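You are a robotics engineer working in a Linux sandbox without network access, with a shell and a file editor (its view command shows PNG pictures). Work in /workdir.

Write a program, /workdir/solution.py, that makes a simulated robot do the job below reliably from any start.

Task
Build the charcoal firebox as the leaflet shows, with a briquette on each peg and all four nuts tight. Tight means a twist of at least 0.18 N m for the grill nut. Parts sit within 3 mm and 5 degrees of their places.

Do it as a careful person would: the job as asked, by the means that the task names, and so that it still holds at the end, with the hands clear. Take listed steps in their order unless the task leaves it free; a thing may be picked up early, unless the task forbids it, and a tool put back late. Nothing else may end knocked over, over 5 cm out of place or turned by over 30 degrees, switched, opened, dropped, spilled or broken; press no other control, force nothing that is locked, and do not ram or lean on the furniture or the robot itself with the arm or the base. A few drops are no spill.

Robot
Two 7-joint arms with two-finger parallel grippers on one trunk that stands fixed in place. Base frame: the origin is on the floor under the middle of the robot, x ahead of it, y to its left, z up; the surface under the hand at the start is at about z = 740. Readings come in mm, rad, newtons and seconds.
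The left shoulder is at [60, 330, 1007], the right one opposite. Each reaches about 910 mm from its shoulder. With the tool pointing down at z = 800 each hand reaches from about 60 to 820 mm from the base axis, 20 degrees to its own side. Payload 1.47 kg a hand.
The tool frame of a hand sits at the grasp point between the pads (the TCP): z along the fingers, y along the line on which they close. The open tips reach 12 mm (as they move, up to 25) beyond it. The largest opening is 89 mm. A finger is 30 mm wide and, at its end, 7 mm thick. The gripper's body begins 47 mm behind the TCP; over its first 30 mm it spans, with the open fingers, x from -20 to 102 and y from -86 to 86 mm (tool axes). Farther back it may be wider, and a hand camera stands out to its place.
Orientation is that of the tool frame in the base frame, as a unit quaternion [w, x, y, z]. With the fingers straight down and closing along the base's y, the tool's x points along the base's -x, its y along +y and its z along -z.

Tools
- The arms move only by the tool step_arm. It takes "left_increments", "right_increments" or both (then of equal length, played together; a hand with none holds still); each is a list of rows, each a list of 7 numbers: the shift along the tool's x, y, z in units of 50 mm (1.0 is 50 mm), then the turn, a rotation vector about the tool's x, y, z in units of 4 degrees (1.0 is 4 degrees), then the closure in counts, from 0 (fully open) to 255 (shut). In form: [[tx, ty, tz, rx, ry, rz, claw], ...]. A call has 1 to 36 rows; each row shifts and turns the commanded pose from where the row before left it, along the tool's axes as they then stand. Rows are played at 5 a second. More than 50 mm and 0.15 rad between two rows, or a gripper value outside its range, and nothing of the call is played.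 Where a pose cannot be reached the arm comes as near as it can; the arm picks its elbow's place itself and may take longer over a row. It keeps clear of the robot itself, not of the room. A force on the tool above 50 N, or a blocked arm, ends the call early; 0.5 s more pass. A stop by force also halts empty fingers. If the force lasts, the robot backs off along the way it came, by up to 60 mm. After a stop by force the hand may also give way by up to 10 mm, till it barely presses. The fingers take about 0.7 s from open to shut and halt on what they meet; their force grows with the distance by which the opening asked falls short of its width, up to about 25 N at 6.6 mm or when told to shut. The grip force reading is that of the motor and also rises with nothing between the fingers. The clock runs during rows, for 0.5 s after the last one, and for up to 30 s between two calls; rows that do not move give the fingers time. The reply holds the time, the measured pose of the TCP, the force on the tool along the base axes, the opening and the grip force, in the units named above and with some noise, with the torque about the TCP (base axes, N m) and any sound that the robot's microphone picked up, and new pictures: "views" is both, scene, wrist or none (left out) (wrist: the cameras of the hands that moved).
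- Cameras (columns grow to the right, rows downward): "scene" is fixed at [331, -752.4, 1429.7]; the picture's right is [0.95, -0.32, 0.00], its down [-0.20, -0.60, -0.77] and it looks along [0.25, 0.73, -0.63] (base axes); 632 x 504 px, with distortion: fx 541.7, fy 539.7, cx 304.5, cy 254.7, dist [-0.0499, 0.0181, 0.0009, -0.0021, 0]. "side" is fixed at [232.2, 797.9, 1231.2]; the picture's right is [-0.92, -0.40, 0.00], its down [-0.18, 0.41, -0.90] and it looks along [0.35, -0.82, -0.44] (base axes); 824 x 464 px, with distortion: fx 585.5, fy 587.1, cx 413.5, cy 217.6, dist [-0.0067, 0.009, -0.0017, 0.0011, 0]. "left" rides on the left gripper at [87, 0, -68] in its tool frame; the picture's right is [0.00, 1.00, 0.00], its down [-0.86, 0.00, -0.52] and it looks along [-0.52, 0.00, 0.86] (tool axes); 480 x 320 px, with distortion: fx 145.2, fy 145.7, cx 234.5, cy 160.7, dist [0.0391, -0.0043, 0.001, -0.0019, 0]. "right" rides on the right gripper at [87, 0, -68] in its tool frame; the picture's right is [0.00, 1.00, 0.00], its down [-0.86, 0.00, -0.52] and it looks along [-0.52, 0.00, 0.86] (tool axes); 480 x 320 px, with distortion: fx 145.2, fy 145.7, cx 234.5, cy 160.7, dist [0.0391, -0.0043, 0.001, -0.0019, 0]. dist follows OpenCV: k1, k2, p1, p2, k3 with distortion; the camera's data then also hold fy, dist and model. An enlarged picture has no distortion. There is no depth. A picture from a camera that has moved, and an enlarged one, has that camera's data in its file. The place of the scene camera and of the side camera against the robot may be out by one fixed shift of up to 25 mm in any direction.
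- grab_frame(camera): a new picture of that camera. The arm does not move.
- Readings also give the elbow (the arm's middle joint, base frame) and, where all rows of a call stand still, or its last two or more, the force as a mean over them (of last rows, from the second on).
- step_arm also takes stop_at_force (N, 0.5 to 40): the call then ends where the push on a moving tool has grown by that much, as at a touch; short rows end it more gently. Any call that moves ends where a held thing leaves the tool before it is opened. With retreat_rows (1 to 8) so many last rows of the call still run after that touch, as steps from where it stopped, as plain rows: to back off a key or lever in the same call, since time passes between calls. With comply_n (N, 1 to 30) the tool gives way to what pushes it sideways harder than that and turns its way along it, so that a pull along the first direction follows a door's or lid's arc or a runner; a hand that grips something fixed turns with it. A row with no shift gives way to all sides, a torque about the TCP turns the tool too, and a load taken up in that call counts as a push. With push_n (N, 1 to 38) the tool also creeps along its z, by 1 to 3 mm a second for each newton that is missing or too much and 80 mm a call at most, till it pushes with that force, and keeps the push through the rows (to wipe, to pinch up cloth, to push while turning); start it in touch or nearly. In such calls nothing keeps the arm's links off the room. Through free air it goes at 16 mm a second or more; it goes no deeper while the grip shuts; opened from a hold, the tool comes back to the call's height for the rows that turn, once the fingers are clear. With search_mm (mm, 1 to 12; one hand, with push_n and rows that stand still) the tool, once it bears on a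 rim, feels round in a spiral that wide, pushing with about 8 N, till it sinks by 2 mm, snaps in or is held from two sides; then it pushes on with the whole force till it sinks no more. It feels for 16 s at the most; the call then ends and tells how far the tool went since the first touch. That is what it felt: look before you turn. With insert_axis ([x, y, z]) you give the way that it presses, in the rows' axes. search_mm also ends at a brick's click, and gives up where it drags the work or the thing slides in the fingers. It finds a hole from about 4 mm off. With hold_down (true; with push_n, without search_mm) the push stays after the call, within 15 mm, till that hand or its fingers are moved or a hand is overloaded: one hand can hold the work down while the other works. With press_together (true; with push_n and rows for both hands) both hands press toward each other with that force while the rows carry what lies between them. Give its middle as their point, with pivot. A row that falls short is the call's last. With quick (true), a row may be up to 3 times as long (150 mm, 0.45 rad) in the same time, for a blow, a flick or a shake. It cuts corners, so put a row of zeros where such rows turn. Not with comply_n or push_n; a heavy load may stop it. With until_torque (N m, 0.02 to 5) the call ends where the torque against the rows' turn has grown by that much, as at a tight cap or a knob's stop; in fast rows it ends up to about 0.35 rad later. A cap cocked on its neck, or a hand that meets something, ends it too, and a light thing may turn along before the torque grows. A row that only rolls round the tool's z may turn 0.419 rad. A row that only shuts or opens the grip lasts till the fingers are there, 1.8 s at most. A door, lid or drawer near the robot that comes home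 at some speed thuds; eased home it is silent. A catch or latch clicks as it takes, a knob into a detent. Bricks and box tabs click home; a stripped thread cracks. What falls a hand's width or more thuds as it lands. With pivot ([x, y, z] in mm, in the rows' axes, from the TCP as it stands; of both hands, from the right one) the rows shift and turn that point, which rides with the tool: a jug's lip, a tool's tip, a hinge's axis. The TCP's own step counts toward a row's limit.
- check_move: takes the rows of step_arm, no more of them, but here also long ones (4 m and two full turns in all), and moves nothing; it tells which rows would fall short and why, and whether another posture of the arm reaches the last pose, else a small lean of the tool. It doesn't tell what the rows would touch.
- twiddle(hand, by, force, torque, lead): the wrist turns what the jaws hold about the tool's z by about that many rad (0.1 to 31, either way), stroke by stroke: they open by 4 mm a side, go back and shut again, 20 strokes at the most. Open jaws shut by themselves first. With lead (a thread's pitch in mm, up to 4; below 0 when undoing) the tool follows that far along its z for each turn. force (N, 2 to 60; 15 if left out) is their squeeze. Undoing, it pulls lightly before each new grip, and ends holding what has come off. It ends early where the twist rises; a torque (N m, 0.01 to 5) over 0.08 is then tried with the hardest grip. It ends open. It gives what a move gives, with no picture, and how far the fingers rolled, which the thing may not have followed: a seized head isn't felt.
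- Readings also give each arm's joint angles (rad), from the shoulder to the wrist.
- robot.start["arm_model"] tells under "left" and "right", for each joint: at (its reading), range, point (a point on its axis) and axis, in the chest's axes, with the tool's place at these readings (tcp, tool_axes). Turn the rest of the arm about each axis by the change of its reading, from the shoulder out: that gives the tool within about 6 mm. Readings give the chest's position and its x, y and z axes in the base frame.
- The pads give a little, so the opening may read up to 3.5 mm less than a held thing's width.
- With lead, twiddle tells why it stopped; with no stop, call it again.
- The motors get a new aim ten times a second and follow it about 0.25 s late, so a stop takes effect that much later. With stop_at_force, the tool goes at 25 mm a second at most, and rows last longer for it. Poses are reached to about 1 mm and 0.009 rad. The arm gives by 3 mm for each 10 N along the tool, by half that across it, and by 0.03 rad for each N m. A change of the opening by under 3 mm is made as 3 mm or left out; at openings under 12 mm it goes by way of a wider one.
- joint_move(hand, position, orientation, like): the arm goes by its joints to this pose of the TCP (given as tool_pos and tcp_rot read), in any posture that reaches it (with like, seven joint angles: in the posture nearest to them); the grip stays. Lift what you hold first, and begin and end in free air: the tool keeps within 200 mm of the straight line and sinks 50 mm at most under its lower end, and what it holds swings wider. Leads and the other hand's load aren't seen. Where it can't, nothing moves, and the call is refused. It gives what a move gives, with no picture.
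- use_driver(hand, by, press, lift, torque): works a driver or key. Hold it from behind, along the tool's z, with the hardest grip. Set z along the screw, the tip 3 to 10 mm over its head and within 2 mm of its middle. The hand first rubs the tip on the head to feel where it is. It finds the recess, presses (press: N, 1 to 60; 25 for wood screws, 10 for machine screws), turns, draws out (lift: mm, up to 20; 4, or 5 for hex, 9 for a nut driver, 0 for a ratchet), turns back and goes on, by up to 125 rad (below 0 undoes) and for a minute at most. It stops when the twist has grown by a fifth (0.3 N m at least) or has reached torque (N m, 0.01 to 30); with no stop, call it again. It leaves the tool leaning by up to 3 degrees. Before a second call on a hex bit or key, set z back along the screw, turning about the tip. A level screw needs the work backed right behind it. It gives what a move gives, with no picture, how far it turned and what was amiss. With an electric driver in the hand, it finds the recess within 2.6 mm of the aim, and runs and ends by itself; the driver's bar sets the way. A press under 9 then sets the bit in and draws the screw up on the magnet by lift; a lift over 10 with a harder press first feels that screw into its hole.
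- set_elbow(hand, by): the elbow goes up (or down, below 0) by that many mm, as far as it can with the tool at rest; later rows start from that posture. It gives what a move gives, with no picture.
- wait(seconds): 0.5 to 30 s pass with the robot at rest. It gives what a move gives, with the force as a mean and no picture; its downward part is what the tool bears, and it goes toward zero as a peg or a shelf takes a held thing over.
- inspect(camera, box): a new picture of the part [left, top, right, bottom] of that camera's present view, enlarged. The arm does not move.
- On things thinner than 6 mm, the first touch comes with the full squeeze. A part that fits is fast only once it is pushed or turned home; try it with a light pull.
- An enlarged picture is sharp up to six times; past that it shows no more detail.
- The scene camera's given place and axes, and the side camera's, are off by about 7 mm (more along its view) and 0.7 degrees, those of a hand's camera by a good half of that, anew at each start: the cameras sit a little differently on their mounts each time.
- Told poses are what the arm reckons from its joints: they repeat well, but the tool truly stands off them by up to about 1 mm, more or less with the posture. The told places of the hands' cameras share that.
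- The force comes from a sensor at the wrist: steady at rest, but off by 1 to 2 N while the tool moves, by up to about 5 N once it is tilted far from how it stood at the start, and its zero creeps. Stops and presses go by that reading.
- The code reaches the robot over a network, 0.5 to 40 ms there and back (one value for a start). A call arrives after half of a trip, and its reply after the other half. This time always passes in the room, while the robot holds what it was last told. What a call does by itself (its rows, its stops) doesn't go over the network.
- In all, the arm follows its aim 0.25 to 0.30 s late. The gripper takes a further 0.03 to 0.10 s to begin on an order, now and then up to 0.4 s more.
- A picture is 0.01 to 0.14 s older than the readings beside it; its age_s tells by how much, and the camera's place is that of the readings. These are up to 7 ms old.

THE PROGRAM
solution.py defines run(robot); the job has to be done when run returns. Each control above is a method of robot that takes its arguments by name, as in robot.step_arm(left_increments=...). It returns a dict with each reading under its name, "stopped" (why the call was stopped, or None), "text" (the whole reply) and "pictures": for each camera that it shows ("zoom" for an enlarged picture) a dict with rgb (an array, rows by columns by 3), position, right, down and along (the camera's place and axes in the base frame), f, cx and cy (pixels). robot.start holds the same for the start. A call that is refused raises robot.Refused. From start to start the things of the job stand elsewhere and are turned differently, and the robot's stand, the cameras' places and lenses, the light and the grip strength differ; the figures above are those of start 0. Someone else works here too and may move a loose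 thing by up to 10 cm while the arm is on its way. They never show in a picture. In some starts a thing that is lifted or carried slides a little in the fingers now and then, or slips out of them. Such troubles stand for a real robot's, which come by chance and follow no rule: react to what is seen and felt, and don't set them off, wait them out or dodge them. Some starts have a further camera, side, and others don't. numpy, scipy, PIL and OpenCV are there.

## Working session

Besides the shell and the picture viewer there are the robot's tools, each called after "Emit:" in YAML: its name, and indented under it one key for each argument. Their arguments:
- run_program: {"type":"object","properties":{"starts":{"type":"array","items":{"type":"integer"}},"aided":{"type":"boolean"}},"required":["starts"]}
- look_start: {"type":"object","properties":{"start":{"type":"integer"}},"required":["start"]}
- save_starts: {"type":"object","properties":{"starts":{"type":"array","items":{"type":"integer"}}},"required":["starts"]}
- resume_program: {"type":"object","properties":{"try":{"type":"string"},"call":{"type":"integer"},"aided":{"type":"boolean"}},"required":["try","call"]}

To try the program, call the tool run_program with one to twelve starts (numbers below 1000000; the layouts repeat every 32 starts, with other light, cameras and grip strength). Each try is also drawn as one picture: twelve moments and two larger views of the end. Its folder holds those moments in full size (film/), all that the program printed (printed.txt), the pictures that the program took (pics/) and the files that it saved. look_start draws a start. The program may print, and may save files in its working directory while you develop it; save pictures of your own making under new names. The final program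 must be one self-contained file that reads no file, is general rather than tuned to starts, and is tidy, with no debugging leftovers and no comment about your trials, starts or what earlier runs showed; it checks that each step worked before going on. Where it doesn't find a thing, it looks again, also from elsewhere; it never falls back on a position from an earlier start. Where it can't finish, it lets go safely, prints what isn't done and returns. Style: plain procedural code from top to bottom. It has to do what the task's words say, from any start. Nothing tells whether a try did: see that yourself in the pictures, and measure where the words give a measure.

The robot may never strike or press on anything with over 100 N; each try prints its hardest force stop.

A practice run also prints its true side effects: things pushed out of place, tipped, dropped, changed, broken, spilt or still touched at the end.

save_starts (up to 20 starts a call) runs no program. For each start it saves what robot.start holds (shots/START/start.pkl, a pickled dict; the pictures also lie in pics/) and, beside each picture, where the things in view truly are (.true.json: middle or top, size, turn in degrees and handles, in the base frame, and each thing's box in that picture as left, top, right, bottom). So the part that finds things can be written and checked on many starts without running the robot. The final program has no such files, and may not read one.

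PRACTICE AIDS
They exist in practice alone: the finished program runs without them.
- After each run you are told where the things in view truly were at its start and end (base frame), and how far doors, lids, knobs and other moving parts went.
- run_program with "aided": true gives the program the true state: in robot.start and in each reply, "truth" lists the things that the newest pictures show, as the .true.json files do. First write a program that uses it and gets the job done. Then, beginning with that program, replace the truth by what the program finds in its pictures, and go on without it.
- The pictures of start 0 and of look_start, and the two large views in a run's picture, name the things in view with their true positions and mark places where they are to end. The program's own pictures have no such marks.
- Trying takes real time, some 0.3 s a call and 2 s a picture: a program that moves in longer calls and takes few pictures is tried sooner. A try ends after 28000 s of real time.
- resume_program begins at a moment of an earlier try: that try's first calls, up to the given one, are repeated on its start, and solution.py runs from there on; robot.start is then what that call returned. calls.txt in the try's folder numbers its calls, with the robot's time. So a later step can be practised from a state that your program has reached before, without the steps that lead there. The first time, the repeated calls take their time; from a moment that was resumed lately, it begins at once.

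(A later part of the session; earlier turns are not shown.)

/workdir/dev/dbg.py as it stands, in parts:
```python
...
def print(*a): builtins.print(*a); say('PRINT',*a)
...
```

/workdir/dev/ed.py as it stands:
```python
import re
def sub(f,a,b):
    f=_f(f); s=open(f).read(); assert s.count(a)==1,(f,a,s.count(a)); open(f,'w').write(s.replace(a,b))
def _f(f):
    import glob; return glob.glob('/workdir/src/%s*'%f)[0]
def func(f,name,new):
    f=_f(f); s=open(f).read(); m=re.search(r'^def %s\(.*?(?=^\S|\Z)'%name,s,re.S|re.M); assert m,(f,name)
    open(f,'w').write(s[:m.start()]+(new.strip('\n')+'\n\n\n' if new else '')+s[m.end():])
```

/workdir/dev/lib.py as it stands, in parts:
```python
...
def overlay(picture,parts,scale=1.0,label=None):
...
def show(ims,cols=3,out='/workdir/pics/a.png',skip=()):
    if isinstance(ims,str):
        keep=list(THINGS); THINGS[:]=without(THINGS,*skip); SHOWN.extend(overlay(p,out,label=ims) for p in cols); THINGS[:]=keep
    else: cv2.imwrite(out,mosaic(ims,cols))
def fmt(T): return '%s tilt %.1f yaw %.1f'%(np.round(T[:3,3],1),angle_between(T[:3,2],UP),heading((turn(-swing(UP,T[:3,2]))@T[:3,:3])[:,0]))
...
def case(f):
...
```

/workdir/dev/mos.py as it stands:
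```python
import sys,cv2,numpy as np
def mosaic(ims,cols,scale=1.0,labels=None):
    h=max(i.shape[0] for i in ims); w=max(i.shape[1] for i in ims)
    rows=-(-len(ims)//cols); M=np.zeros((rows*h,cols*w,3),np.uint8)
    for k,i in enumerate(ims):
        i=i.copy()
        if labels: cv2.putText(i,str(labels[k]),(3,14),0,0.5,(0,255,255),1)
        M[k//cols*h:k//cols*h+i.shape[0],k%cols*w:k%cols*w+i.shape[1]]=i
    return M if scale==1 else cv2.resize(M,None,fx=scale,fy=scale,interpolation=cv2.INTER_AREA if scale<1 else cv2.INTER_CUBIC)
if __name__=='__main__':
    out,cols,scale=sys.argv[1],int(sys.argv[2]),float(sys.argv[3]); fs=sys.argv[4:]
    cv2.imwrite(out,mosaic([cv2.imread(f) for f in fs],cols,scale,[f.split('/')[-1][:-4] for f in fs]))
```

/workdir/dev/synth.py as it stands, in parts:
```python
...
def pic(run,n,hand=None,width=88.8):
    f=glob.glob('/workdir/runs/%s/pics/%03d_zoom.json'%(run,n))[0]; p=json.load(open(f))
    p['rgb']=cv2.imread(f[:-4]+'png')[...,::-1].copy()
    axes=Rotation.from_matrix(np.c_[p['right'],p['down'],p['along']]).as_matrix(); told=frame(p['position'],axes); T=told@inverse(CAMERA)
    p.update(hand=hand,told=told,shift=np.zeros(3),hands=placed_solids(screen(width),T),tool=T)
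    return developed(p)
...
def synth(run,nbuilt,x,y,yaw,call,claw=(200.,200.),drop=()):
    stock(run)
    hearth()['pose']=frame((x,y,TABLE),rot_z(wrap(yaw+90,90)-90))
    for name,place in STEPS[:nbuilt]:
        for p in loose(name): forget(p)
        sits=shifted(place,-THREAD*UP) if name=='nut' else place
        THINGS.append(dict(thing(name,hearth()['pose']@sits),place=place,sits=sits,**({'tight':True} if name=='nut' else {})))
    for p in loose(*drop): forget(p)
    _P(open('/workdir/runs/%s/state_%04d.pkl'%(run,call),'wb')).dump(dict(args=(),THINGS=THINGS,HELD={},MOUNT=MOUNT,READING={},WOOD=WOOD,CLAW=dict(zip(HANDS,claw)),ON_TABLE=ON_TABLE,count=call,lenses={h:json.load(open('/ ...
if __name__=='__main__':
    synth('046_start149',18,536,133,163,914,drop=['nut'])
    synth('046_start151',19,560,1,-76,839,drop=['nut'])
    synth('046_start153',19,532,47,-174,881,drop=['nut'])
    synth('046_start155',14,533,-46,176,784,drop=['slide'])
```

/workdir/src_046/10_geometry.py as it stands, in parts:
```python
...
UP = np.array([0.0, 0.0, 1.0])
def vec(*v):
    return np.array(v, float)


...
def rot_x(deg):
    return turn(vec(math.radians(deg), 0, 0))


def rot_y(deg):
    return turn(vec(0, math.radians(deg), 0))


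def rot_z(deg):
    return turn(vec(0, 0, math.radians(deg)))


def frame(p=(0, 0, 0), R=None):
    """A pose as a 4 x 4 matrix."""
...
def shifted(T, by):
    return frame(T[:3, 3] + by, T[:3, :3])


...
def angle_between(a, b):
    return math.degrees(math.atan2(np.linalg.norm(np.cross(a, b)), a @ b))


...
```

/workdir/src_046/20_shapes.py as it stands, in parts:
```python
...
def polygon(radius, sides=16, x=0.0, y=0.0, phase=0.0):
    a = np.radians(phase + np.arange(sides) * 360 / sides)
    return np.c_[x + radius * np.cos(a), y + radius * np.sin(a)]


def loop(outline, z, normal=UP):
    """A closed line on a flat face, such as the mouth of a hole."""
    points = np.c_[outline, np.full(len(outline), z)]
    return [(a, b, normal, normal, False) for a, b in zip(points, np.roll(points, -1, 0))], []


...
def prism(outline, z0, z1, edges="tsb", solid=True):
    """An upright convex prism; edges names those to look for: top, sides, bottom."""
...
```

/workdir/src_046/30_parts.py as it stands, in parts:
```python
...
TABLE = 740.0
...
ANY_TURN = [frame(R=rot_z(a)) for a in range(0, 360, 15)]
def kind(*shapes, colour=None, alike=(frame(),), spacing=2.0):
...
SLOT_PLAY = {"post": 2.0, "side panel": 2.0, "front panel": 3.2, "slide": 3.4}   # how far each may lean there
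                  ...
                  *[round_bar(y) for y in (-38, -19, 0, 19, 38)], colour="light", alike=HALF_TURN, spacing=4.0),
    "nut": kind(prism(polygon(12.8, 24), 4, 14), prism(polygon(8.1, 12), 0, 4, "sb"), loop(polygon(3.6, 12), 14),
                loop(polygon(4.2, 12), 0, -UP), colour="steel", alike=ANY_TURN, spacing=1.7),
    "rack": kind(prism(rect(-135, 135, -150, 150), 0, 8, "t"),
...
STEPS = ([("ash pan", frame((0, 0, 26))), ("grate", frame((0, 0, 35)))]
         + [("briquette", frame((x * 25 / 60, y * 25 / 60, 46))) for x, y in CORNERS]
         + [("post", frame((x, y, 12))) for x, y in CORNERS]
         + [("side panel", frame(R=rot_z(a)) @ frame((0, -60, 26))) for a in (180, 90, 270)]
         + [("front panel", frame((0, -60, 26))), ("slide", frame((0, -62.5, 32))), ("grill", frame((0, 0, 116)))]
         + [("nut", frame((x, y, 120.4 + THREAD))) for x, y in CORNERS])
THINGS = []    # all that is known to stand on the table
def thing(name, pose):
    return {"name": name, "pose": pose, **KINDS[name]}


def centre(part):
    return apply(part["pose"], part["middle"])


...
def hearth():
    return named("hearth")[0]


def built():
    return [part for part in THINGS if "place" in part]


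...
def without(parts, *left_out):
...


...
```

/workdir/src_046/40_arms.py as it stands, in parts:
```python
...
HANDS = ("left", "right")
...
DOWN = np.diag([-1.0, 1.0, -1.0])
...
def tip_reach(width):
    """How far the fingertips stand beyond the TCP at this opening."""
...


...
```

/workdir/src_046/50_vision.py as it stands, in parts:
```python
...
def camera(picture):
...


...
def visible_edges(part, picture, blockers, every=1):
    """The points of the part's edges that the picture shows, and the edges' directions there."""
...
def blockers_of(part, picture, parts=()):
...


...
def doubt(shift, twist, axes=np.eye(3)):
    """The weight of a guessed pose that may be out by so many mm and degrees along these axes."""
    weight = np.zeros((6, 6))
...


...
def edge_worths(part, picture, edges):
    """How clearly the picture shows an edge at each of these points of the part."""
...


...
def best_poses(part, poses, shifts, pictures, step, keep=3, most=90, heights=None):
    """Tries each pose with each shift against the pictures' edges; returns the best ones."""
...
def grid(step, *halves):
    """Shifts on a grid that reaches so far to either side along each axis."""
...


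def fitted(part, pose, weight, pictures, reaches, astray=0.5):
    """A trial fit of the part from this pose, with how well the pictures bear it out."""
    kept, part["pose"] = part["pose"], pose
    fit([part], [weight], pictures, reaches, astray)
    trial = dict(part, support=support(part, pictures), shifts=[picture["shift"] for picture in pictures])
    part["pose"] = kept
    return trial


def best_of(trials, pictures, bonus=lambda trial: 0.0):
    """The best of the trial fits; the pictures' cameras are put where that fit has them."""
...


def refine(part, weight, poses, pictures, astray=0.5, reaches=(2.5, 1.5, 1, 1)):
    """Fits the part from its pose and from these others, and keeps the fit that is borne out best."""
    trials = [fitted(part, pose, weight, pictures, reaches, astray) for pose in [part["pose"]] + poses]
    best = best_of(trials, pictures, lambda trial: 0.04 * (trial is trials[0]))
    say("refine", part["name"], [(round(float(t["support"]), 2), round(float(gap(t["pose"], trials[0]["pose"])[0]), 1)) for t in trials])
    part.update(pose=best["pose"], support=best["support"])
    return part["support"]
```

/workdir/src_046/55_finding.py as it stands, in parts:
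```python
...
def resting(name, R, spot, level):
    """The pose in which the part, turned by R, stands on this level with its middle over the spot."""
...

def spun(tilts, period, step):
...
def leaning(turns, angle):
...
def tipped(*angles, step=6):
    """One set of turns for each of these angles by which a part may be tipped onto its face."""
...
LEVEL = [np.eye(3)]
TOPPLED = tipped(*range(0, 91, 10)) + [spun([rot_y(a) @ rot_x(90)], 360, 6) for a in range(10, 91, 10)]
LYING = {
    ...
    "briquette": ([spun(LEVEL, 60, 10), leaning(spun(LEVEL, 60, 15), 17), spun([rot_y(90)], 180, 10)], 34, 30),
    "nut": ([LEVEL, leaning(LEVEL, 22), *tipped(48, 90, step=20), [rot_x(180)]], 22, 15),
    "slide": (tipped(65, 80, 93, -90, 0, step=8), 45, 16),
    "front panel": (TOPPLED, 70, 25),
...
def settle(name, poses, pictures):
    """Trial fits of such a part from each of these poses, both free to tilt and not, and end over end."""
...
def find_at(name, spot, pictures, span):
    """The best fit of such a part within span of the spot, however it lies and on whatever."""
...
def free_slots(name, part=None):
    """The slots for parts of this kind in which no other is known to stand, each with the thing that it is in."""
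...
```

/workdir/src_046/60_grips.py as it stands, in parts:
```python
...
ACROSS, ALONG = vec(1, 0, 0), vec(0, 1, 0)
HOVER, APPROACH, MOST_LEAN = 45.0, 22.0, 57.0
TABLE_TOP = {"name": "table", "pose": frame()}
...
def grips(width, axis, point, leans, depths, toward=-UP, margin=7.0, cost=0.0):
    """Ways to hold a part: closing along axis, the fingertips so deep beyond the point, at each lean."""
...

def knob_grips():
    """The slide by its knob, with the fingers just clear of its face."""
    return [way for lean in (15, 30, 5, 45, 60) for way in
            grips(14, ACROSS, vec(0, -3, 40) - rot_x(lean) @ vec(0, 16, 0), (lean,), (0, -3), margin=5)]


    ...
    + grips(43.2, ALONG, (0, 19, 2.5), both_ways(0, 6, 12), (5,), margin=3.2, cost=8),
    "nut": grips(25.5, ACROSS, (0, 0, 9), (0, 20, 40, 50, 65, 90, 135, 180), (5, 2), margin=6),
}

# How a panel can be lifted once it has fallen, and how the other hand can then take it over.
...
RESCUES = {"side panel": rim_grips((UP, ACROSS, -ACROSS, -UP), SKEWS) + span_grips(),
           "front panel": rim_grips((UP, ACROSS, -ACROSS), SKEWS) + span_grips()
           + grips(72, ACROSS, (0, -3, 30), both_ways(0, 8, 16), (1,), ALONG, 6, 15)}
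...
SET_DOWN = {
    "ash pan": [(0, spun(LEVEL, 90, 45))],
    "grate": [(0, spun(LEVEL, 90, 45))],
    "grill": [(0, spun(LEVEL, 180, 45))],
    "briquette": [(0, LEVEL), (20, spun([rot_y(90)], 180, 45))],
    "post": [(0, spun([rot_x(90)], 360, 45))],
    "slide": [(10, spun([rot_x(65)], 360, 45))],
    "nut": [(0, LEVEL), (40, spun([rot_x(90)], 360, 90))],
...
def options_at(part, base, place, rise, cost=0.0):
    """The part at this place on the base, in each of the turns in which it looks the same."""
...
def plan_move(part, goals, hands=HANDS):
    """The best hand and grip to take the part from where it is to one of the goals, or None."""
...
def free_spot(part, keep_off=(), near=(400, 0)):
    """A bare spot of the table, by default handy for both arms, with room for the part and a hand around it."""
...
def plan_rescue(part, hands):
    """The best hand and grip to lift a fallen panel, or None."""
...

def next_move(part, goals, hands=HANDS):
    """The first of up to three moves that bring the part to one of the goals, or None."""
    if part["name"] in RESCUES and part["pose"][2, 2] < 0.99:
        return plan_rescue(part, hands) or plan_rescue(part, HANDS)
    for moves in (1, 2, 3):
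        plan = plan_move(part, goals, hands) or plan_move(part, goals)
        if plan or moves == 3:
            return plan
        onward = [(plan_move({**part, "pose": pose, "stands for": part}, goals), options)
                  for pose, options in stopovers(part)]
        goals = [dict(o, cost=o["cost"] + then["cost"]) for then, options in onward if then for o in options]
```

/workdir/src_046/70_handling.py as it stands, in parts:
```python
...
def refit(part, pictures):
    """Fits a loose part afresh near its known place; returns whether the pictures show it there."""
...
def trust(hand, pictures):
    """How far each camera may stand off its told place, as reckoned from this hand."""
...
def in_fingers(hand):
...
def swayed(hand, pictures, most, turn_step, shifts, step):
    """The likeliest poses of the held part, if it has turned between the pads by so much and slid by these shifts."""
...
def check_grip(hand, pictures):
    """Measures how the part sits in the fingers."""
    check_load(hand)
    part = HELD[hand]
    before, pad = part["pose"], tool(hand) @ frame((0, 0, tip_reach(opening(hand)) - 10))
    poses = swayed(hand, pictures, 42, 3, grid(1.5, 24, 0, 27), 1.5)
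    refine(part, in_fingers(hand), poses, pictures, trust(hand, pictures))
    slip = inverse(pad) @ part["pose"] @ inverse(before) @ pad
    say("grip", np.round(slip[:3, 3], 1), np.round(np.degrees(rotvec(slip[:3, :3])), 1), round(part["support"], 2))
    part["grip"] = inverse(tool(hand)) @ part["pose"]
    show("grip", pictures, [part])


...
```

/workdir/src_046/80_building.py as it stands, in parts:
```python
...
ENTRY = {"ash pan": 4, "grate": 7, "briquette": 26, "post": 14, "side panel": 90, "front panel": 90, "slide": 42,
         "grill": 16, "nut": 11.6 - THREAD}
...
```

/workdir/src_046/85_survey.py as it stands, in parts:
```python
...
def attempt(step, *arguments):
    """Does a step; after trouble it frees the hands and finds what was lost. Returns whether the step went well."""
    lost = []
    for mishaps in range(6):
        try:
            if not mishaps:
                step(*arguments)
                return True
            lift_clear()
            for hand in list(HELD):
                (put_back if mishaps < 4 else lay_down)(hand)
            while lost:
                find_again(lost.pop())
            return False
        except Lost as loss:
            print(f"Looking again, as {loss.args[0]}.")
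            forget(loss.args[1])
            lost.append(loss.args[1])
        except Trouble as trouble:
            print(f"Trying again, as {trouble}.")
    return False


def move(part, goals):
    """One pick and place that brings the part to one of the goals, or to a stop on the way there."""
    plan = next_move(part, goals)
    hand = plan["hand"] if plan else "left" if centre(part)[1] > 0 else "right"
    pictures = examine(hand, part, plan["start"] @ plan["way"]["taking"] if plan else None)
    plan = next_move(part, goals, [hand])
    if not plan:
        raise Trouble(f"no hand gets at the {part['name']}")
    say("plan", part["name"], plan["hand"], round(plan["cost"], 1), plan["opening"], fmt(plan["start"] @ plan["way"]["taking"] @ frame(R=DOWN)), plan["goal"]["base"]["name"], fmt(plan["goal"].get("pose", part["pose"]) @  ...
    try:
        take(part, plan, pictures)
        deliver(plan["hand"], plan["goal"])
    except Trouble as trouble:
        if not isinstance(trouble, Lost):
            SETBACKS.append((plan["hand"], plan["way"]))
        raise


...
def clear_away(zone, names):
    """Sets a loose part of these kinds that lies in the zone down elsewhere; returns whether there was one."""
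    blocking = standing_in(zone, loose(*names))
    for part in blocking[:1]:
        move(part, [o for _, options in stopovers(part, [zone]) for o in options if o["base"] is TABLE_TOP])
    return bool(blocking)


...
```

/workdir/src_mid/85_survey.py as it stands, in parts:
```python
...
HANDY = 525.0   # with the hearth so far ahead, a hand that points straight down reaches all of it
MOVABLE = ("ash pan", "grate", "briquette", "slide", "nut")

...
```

```bash
cd /workdir && python - <<'E'
import sys; sys.path.insert(0,'dev')
from ed import *
sub('30','''"nut": kind(prism(polygon(12.8, 24), 4, 14), prism(polygon(8.1, 12), 0, 4, "sb"), loop(polygon(3.6, 12), 14),
                loop(polygon(4.2, 12), 0, -UP), colour''','''"nut": kind(prism(polygon(12.8, 24), 4, 14), prism(polygon(8.1, 12), 0, 4, "sb"), loop(polygon(3.6, 12), 14),
                loop(polygon(4.2, 12), 0, -UP), loop(polygon(8.4, 12), 4, -UP), colour''')
E
cd dev && cat > t_way.py <<'E'
from synth import *
import lib,synth as sy
def say(*a): pass
lib.say=say
FLIP=frame((0,0,18),rot_y(180))
def worths(part,pics): 
    out=[]
    for p in pics:
        e=visible_edges(part,p,blockers_of(part,p)); w=edge_worths(part,p,e); out.append(np.c_[w,np.hypot(e[:,0],e[:,1])<10, e[:,2]<4.5])
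    return np.concatenate(out)
def rep(part,pics,astray=.5):
    r=[];T=[]
    for S in (np.eye(4),FLIP):
        t=max((fitted(part,shifted(part['pose']@S,dz*part['pose'][:3,2]),doubt(3,5),pics,(2.5,1.5,1,1),astray) for dz in (0,)),key=lambda t:t['support'])
        best_of([t],pics); keep=list(THINGS); THINGS[:]=without(THINGS,part); w=worths(t,pics); c=w[(w[:,1]>0)&(w[:,2]>0),0]; T+=[overlay(p,[t]) for p in pics]; THINGS[:]=keep
        r.append('tilt %3.0f sup %.2f ev %5.1f collar n%3d m%.2f ev %5.1f'%(angle_between(t['pose'][:3,2],UP),t['support'],np.sum(w[:,0]-.25),len(c),c.mean() if len(c) else 0,np.sum(c-.25)))
    return ' | '.join(r),T
def hit(p,z):
    C=camera(p); d=C[:3,:3]@vec((240-p['cx'])/p['f'],(160-p['cy'])/p['f'],1); return C[:3,3]+d*(z-C[2,3])/d[2]
if __name__=='__main__':
  ims=[]
  for run,st,z,ex,last,gl in (('046_start149',914,749,(985,987),991,998),('046_start153',881,757,(949,953),None,None),('046_start153',881,757,(990,992),998,1006),('046_start151',839,872,(950,953),958,965),('046_start151',839,872,(935,937),941,None),('046_start151',839,875,(987,989),993,1000),('046_start151',839,875,(981,984),None,None),('046_start149',914,749,(961,963),967,974),('046_start153',881,749,(892,894),898,906)):
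    case('%s/state_%04d.pkl'%(run,st)); P=[pic(run,n,'left') for n in ex]; spot=np.mean([hit(p,z) for p in P],0)
    part=thing('nut',frame(spot-(0,0,7))); t=find_at('nut',spot,P,15); part['pose']=t['pose']; THINGS.append(part)
    s,T=rep(part,P); print(run[-3:],ex,'examine',s); ims+=T[:1]+T[2:3]
    if last:
        L=pic(run,last,'left',38); s,T=rep(part,[L],.1); print('       last       ',s); ims+=T
        s,T=rep(part,P+[L],[1,1,.1]); print('       all        ',s)
    if gl:
        G=pic(run,gl,'left',25.5); R=L['tool'][:3,:3].T@part['pose'][:3,:3]; body=G['tool']@frame((0,0,tip_reach(25.5)-5))
        part['pose']=frame(body[:3,3]-body[:3,:3]@R@vec(0,0,9),body[:3,:3]@R)
        part['pose']=best_poses(part,[part['pose']],grid(1,5,0,5)@body[:3,:3].T,[G],1.)[0]
        s,T=rep(part,[G],.05); print('       glance     ',s); ims+=T
  show([cv2.resize(i[40:280,120:360],None,fx=.75,fy=.75,interpolation=cv2.INTER_AREA) for i in ims],8)
E
python t_way.py
```

```text
149 (985, 987) examine tilt   1 sup 0.57 ev  65.5 collar n  0 m0.00 ev   0.0 | tilt 179 sup 0.56 ev  94.6 collar n122 m0.51 ev  31.7
       last        tilt   0 sup 0.59 ev  37.5 collar n  0 m0.00 ev   0.0 | tilt 179 sup 0.59 ev  54.2 collar n 60 m0.54 ev  17.2
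       all         tilt   0 sup 0.59 ev 100.5 collar n  0 m0.00 ev   0.0 | tilt 180 sup 0.58 ev 145.2 collar n183 m0.52 ev  48.5
       glance      tilt   1 sup 0.58 ev  32.6 collar n  0 m0.00 ev   0.0 | tilt 179 sup 0.67 ev  60.9 collar n 60 m0.72 ev  28.2
153 (949, 953) examine tilt 179 sup 0.51 ev  79.3 collar n122 m0.49 ev  29.2 | tilt   1 sup 0.50 ev  52.9 collar n  0 m0.00 ev   0.0
153 (990, 992) examine tilt 179 sup 0.51 ev  77.5 collar n120 m0.44 ev  22.9 | tilt   0 sup 0.53 ev  57.9 collar n  0 m0.00 ev   0.0
       last        tilt 179 sup 0.59 ev  53.5 collar n 60 m0.55 ev  17.9 | tilt   1 sup 0.58 ev  36.7 collar n  0 m0.00 ev   0.0
       all         tilt 179 sup 0.54 ev 130.9 collar n182 m0.47 ev  40.5 | tilt   1 sup 0.56 ev  93.0 collar n  0 m0.00 ev   0.0
       glance      tilt 179 sup 0.64 ev  57.0 collar n 60 m0.65 ev  24.1 | tilt   1 sup 0.59 ev  33.4 collar n  0 m0.00 ev   0.0
151 (950, 953) examine tilt   3 sup 0.38 ev  27.4 collar n  0 m0.00 ev   0.0 | tilt 178 sup 0.34 ev  29.6 collar n123 m0.27 ev   1.9
       last        tilt   2 sup 0.37 ev  14.1 collar n  0 m0.00 ev   0.0 | tilt 179 sup 0.41 ev  25.7 collar n 61 m0.42 ev  10.5
       all         tilt   2 sup 0.38 ev  40.2 collar n  0 m0.00 ev   0.0 | tilt 178 sup 0.36 ev  50.9 collar n183 m0.32 ev  12.6
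       glance      tilt   2 sup 0.33 ev  10.3 collar n  0 m0.00 ev   0.0 | tilt 178 sup 0.33 ev  14.1 collar n 59 m0.31 ev   3.6
151 (935, 937) examine tilt  22 sup 0.43 ev  37.8 collar n  0 m0.00 ev   0.0 | tilt 157 sup 0.37 ev  37.2 collar n122 m0.25 ev  -0.3
       last        tilt  19 sup 0.26 ev   4.0 collar n  0 m0.00 ev   0.0 | tilt 159 sup 0.24 ev   0.4 collar n 61 m0.20 ev  -3.3
       all         tilt  19 sup 0.38 ev  40.5 collar n  0 m0.00 ev   0.0 | tilt 158 sup 0.33 ev  36.4 collar n184 m0.22 ev  -5.6
151 (987, 989) examine tilt  25 sup 0.38 ev  28.0 collar n  0 m0.00 ev   0.0 | tilt 154 sup 0.30 ev  16.7 collar n122 m0.24 ev  -1.8
       last        tilt  26 sup 0.16 ev  -6.8 collar n  0 m0.00 ev   0.0 | tilt 151 sup 0.17 ev  -9.3 collar n 60 m0.17 ev  -4.8
       all         tilt  25 sup 0.31 ev  20.1 collar n  0 m0.00 ev   0.0 | tilt 155 sup 0.26 ev   5.9 collar n183 m0.21 ev  -6.7
       glance      tilt  23 sup 0.29 ev   6.3 collar n  0 m0.00 ev   0.0 | tilt 156 sup 0.32 ev  12.5 collar n 60 m0.37 ev   7.0
151 (981, 984) examine tilt 179 sup 0.66 ev 122.9 collar n122 m0.61 ev  44.4 | tilt   1 sup 0.64 ev  82.2 collar n  0 m0.00 ev   0.0
149 (961, 963) examine tilt   1 sup 0.61 ev  71.8 collar n  0 m0.00 ev   0.0 | tilt 179 sup 0.39 ev  42.2 collar n120 m0.05 ev -23.9
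       last        tilt   1 sup 0.61 ev  39.5 collar n  0 m0.00 ev   0.0 | tilt 179 sup 0.40 ev  24.9 collar n 60 m0.04 ev -12.7
       all         tilt   0 sup 0.65 ev 117.8 collar n  0 m0.00 ev   0.0 | tilt 180 sup 0.41 ev  70.4 collar n180 m0.05 ev -36.5
       glance      tilt   1 sup 0.64 ev  38.3 collar n  0 m0.00 ev   0.0 | tilt 179 sup 0.43 ev  27.1 collar n 60 m0.16 ev  -5.3
153 (892, 894) examine tilt   1 sup 0.63 ev  77.1 collar n  0 m0.00 ev   0.0 | tilt 180 sup 0.38 ev  40.1 collar n122 m0.04 ev -25.5
       last        tilt   1 sup 0.62 ev  40.2 collar n  0 m0.00 ev   0.0 | tilt 179 sup 0.38 ev  21.3 collar n 60 m0.03 ev -13.3
       all         tilt   1 sup 0.64 ev 114.4 collar n  0 m0.00 ev   0.0 | tilt 179 sup 0.38 ev  60.2 collar n182 m0.04 ev -37.7
       glance      tilt   1 sup 0.69 ev  42.6 collar n  0 m0.00 ev   0.0 | tilt 180 sup 0.46 ev  31.1 collar n 60 m0.17 ev  -4.9
```

View /workdir/pics/a.png

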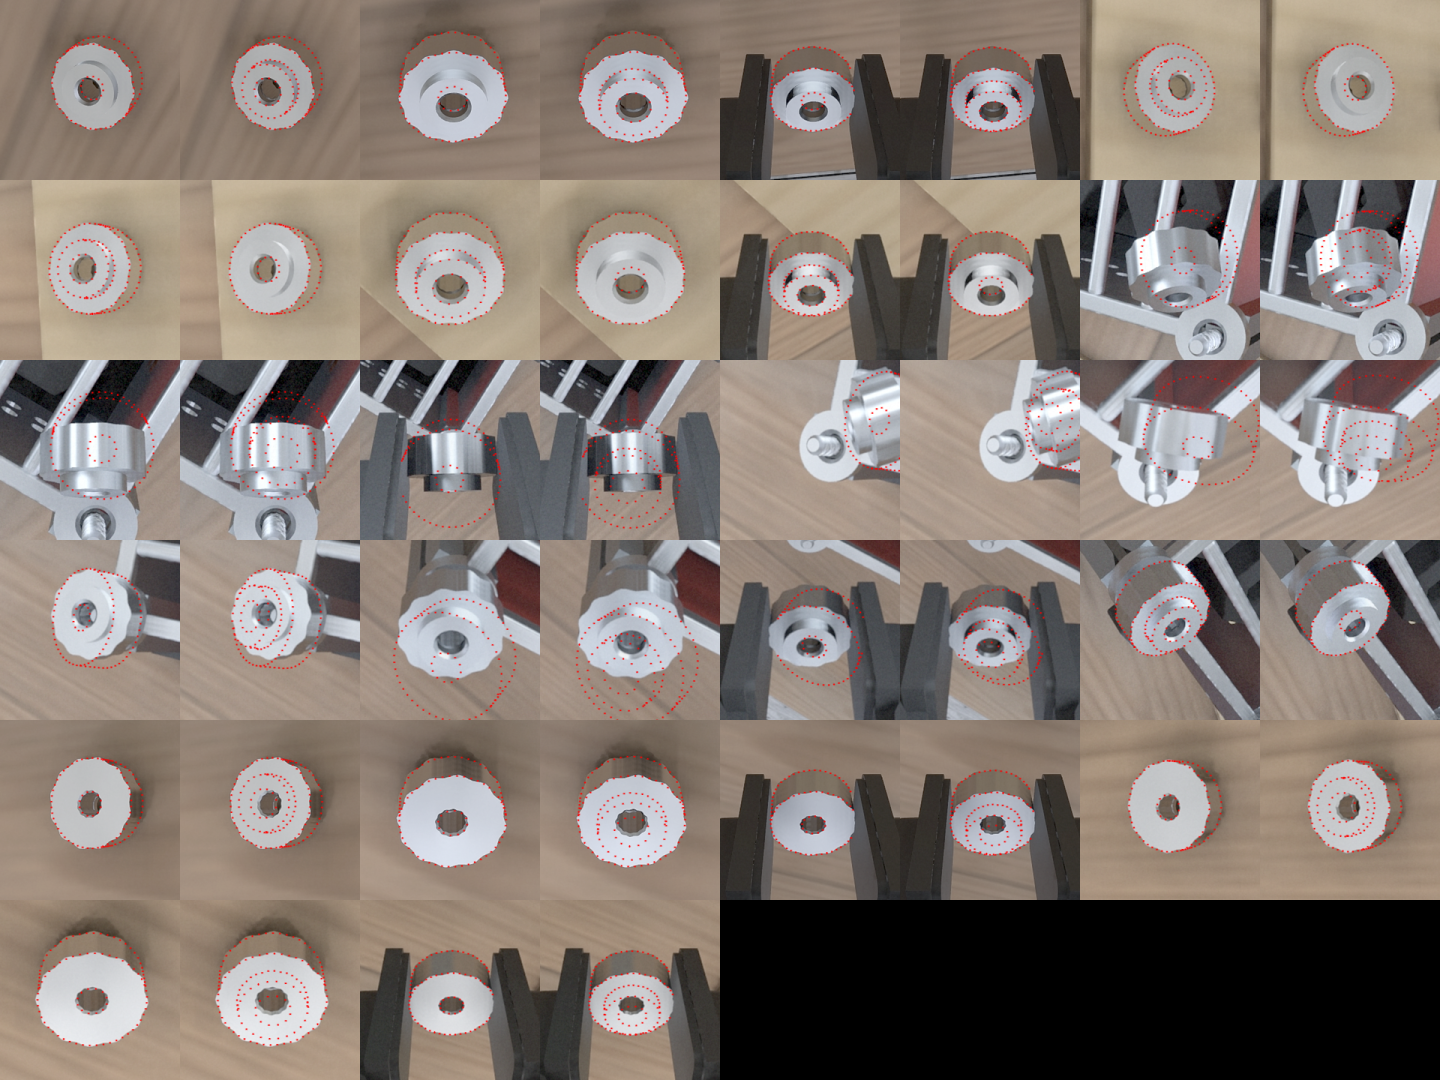

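```bash
cd /workdir && python - <<'E'
import sys; sys.path.insert(0,'dev')
from ed import *
sub('30','''loop(polygon(4.2, 12), 0, -UP), loop(polygon(8.4, 12), 4, -UP), colour="steel", alike=ANY_TURN, spacing=1.7),''',
'''loop(polygon(4.2, 12), 0, -UP), loop(polygon(8.4, 12), 4, -UP),
                colour="steel", alike=ANY_TURN, spacing=1.7),''')
sub('30','''MOVABLE = (''','''NUT_OVER = frame((0, 0, 18), rot_y(180))   # turns a nut over and leaves its rim where it is
MOVABLE = (''')
func('50','support','''def all_worths(part, pictures):
    worths = [edge_worths(part, p, visible_edges(part, p, blockers_of(part, p))) for p in pictures]
    return np.concatenate([np.zeros(10)] + worths)


def support(part, pictures):
    """How well the pictures bear out the part's pose, from 0 to 1."""
    return all_worths(part, pictures).mean()
''')
sub('50','''    trial = dict(part, support=support(part, pictures), shifts=[picture["shift"] for picture in pictures])
''','''    worths = all_worths(part, pictures)
    trial = dict(part, support=worths.mean(), evidence=np.sum(worths - 0.3), shifts=[p["shift"] for p in pictures])
''')
s=open('src/50_vision.py').read().rstrip('\n')+'''


def right_way_up(part, pictures, astray=0.5):
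    """Only its collar tells which way up a nut is: turns its pose over if the pictures then show more of its edges."""
    if part["name"] == "nut":
        kept, over = [fitted(part, pose, doubt(2, 3), pictures, (2.5, 1.5, 1, 1), astray)
                      for pose in (part["pose"], part["pose"] @ NUT_OVER)]
        say("way up", round(angle_between(part["pose"][:3, 2], UP)), *[round(t[k], 2) for k in ("evidence", "support") for t in (kept, over)])
        if best_of([kept, over], pictures, lambda trial: trial["evidence"]) is over:
            part["pose"] = over["pose"]


'''
open('src/50_vision.py','w').write(s)
sub('55','''"nut": ([LEVEL, leaning(LEVEL, 22), *tipped(48, 90, step=20), [rot_x(180)]], 22, 15),
    "slide": (tipped(65, 80, 93, -90, 0, step=8), 45, 16),''','''"nut": ([LEVEL, leaning(LEVEL, 22), *tipped(48, 90, 120, step=20), [rot_x(180)]], 22, 15),
    "slide": (tipped(65, 80, 93, -90, -115, 0, 180, step=8), 45, 16),''')
sub('55','''TOPPLED = ''','''EVERY_TILT = [rot_z(a) @ rot_x(tilt) for tilt in range(0, 181, 12)
              for a in np.linspace(0, 360, 1 + round(29 * math.sin(math.radians(tilt))), endpoint=False)]
TOPPLED = ''')
sub('70','''    best = best_of(trials, pictures,
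                   lambda trial: 0.06 * (in_slot and angle_between(trial["pose"][:3, 2], UP) < SLOT_PLAY[name] + 1))
''','''    if name == "nut" and max(trial["support"] for trial in trials) < 0.55:
        tumbled = [frame(centre(part) - R @ part["middle"], R) for R in EVERY_TILT]
        trials += settle(name, best_poses(part, tumbled, grid(2.0, 14, 14, 10), pictures, 2.0, keep=4), pictures)
    best = best_of(trials, pictures,
                   lambda trial: 0.06 * (in_slot and angle_between(trial["pose"][:3, 2], UP) < SLOT_PLAY[name] + 1))
    right_way_up(best, pictures)
''')
sub('70','''    poses = swayed(hand, pictures, 42, 3, grid(1.5, 24, 0, 27), 1.5)
    refine(part, in_fingers(hand), poses, pictures, trust(hand, pictures))
''','''    poses = swayed(hand, pictures, 180 if part["name"] == "nut" else 42, 3, grid(1.5, 24, 0, 27), 1.5)
    refine(part, in_fingers(hand), poses, pictures, trust(hand, pictures))
    right_way_up(part, pictures, trust(hand, pictures))
''')
sub('80','''        return False
    distance, angle = misfit''','''        return False
    right_way_up(part, pictures)
    distance, angle = misfit''')
func('60','knob_grips','''def corner_grips(width, corners_at, depths, margin, cost=0.0):
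    """Ways to hold a part with one corner of each pad, given as: lean, which corner, and its y and z."""
    return [way for lean, side, y, z in corners_at for way in
            grips(width, ACROSS, vec(0, y, z) - rot_x(lean) @ (16 * side * ALONG), (lean,), depths, -UP, margin, cost)]


def knob_grips():
    """The slide by its knob, with the fingers just clear of its face."""
    from_above = [(lean, 1, -3, 40) for lean in (15, 30, 5, 45, 60)]
    from_the_front = [(75, 1, -3, 46), (90, 1, -3, 50), (105, -1, -3, 35), (120, -1, -3, 38), (140, -1, -3, 44)]
    return corner_grips(14, from_above, (0, -3), 5) + corner_grips(14, from_the_front, (0, -3), 5, 15)
''')
sub('60','''(5, 2), margin=6),
''','''(5, 2), margin=6)
    + corner_grips(25.5, [(145, 1, -3, 13.3), (135, 1, -3, 13.3)], (0,), 6, 15),
''')
sub('60','''    "slide": [(10, spun([rot_x(65)], 360, 45))],''','''    "slide": [(10, spun([rot_x(65)], 360, 45)), (25, spun([rot_x(-90)], 360, 45))],''')
func('60','stopovers','''def on_table(part, pose, cost):
    """How the part may be let go to rest at this pose; a nut may fall a little, to leave the fingers room."""
    return [option for drop in ((0, 5, 8, 12) if part["name"] == "nut" else (0,))
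            for option in options_at(part, TABLE_TOP, shifted(pose, drop * UP), 30, cost + drop)]


def stopovers(part, keep_off=()):
    """Where the part can be set down between two grips: how it then rests, and how it may be let go."""
    name, spot, stops = part["name"], free_spot(part, keep_off), []
    for cost, turns in SET_DOWN.get(name, []):
        stops += [(pose, on_table(part, pose, cost)) for pose in [resting(name, R, spot, TABLE) for R in turns]]
    for base, slot in free_slots(name, part):
        stops.append((base["pose"] @ slot, options_at(part, base, slot, 16 + APPROACH)))
    return stops
''')
func('60','next_move','''def next_move(part, goals, hands=HANDS):
    """The first of up to three moves that bring the part to one of the goals, or None."""
    if part["name"] in RESCUES and part["pose"][2, 2] < 0.99:
        return plan_rescue(part, hands) or plan_rescue(part, HANDS)
    for moves in (1, 2, 3):
        plan = plan_move(part, goals, hands) or plan_move(part, goals)
        if plan or moves == 3:
            return plan
        onward = [(plan_move({**part, "pose": pose, "stands for": part}, goals), options)
                  for pose, options in stopovers(part)]
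        goals = [dict(o, cost=o["cost"] + then["cost"]) for then, options in onward if then for o in options]


def any_move(part):
    """A move that takes the part, however it lies, to a bare spot where it can settle afresh; or None."""
    spot = free_spot(part, [part])
    poses = [resting(part["name"], rot_z(a) @ part["pose"][:3, :3], spot, TABLE) for a in range(45, 360, 45)]
    return plan_move(part, [o for pose in poses for o in on_table(part, pose, 0)]) if part["name"] in SET_DOWN else None
''')
sub('85','''    plan = next_move(part, goals, [hand])
''','''    plan = next_move(part, goals, [hand]) or any_move(part)
''')
E
grep -n "def clear_away" -A8 src/85_survey.py; cd dev; cat > t_way2.py <<'E'
from t_way import *
import lib
def say(*a):
    if a[0] in ('way up',): print('      ',*a)
lib.say=say
ims=[]
for run,st,z,ex,last,gl in (('046_start149',914,749,(985,987),991,998),('046_start153',881,757,(949,953),None,None),('046_start153',881,757,(990,992),998,1006),('046_start151',839,872,(950,953),958,965),('046_start151',839,872,(935,937),941,None),('046_start151',839,875,(987,989),993,1000),('046_start151',839,875,(981,984),None,None),('046_start149',914,749,(961,963),967,974),('046_start153',881,749,(892,894),898,906)):
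    case('%s/state_%04d.pkl'%(run,st)); P=[pic(run,n,'left') for n in ex]; spot=np.mean([hit(p,z) for p in P],0)
    part=thing('nut',frame(spot-(0,0,7))); THINGS.append(part); t=time.time(); ok=refit(part,P)
    print(run[-3:],ex,ok,fmt(part['pose']),round(support(part,P),2),'%.1fs'%(time.time()-t)); ims+=[overlay(p,[part]) for p in P]
    goals=options_at(part,hearth(),STEPS[len(built())][1],ENTRY['nut']+APPROACH); t=time.time(); plan=next_move(part,goals)
    print('     plan',plan and (plan['hand'],round(plan['cost']),fmt(plan['start']@plan['way']['taking']@frame(R=DOWN)),plan['goal']['base']['name'],fmt(plan['goal']['pose']),fmt(plan['goal']['pose']@plan['way']['holding']@frame(R=DOWN))),'%.1fs'%(time.time()-t))
show([cv2.resize(i[40:280,120:360],None,fx=.75,fy=.75,interpolation=cv2.INTER_AREA) for i in ims],8)
E
python t_way2.py 2>&1 | sed 's/  */ /g'
```

```text
141:def clear_away(zone, names):
142-    """Sets a loose part of these kinds that lies in the zone down elsewhere; returns whether there was one."""
143-    blocking = standing_in(zone, loose(*names))
144-    for part in blocking[:1]:
145-        move(part, [o for _, options in stopovers(part, [zone]) for o in options if o["base"] is TABLE_TOP])
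146-    return bool(blocking)
147-
148-
149-def free_pull():
 way up 2 52.42 77.38 0.56 0.56
149 (985, 987) True [381.8 292.5 754.5] tilt 179.0 yaw -29.0 0.56 0.9s
 plan ('left', 139, '[390.8 292.8 770.3] tilt 44.0 yaw -178.7', 'table', '[398. 0. 764.8] tilt 90.0 yaw -90.0', '[382.4 0. 774.1] tilt 45.0 yaw 180.0') 4.7s
 way up 180 61.96 40.45 0.51 0.5
153 (949, 953) True [577.2 422.6 761.9] tilt 180.0 yaw -156.0 0.47 5.2s
 plan ('left', 140, '[567.9 422.6 777.5] tilt 45.0 yaw -179.7', 'table', '[360. -7. 764.8] tilt 90.0 yaw -0.0', '[360. -22.6 774.1] tilt 45.0 yaw 90.0') 4.3s
 way up 0 46.34 60.03 0.53 0.5
153 (990, 992) True [577.3 422.9 762.2] tilt 178.9 yaw -81.4 0.5 5.0s
 plan ('left', 140, '[583.4 429.5 777.9] tilt 44.1 yaw -133.8', 'table', '[360. 7. 764.8] tilt 90.0 yaw 180.0', '[360. 22.6 774.1] tilt 45.0 yaw 90.0') 4.2s
 way up 116 96.03 66.01 0.65 0.62
151 (950, 953) True [496.7 34.9 875.5] tilt 116.3 yaw 39.3 0.65 5.3s
 plan ('left', 103, '[511.8 24.5 891.8] tilt 27.2 yaw 138.2', 'table', '[390. 7. 752.8] tilt 90.0 yaw 180.0', '[390. -2. 775.7] tilt 0.0 yaw 90.0') 3.9s
 way up 114 47.39 26.67 0.47 0.43
151 (935, 937) True [492. 35.1 875.2] tilt 114.5 yaw 44.5 0.46 5.4s
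 plan ('left', 96, '[505. 23.2 892.2] tilt 24.5 yaw 136.1', 'table', '[390. 7. 752.8] tilt 90.0 yaw 180.0', '[390. -2. 775.7] tilt 0.0 yaw 90.0') 3.8s
 way up 11 27.37 8.09 0.44 0.33
151 (987, 989) True [482.2 45.2 864.6] tilt 10.7 yaw 3.5 0.44 5.2s
 plan ('right', 2, '[483.2 39.9 893. ] tilt 10.7 yaw -146.5', 'hearth', '[487.3 44.7 866.4] tilt 0.0 yaw -46.0', '[487.3 44.7 895.3] tilt 0.0 yaw -136.0') 0.0s
 way up 180 105.75 70.47 0.66 0.65
151 (981, 984) True [486.6 45. 882.2] tilt 180.0 yaw -128.3 0.5 1.1s
 plan ('left', 115, '[472.8 53.5 889.4] tilt 45.0 yaw 148.4', 'table', '[390. -7. 757.8] tilt 90.0 yaw -0.0', '[390. -14.2 774. ] tilt 45.0 yaw 90.0') 4.3s
 way up 2 63.67 24.3 0.62 0.38
149 (961, 963) True [499.8 423.4 738.8] tilt 2.2 yaw 3.8 0.62 1.0s
 plan ('left', 4, '[498.6 423.1 770.6] tilt 2.2 yaw -161.2', 'hearth', '[461.1 93.2 866.4] tilt 0.0 yaw -122.0', '[461.1 93.2 898.3] tilt 0.0 yaw 148.0') 0.1s
 way up 1 62.71 22.44 0.62 0.38
153 (892, 894) True [543.5 512.4 739.9] tilt 0.8 yaw -2.3 0.62 1.0s
 plan ('left', 1, '[543.1 512.3 768.8] tilt 0.8 yaw -152.3', 'hearth', '[466.1 100.4 866.4] tilt 0.0 yaw -114.0', '[466.1 100.4 895.3] tilt 0.0 yaw 156.0') 0.0s
```

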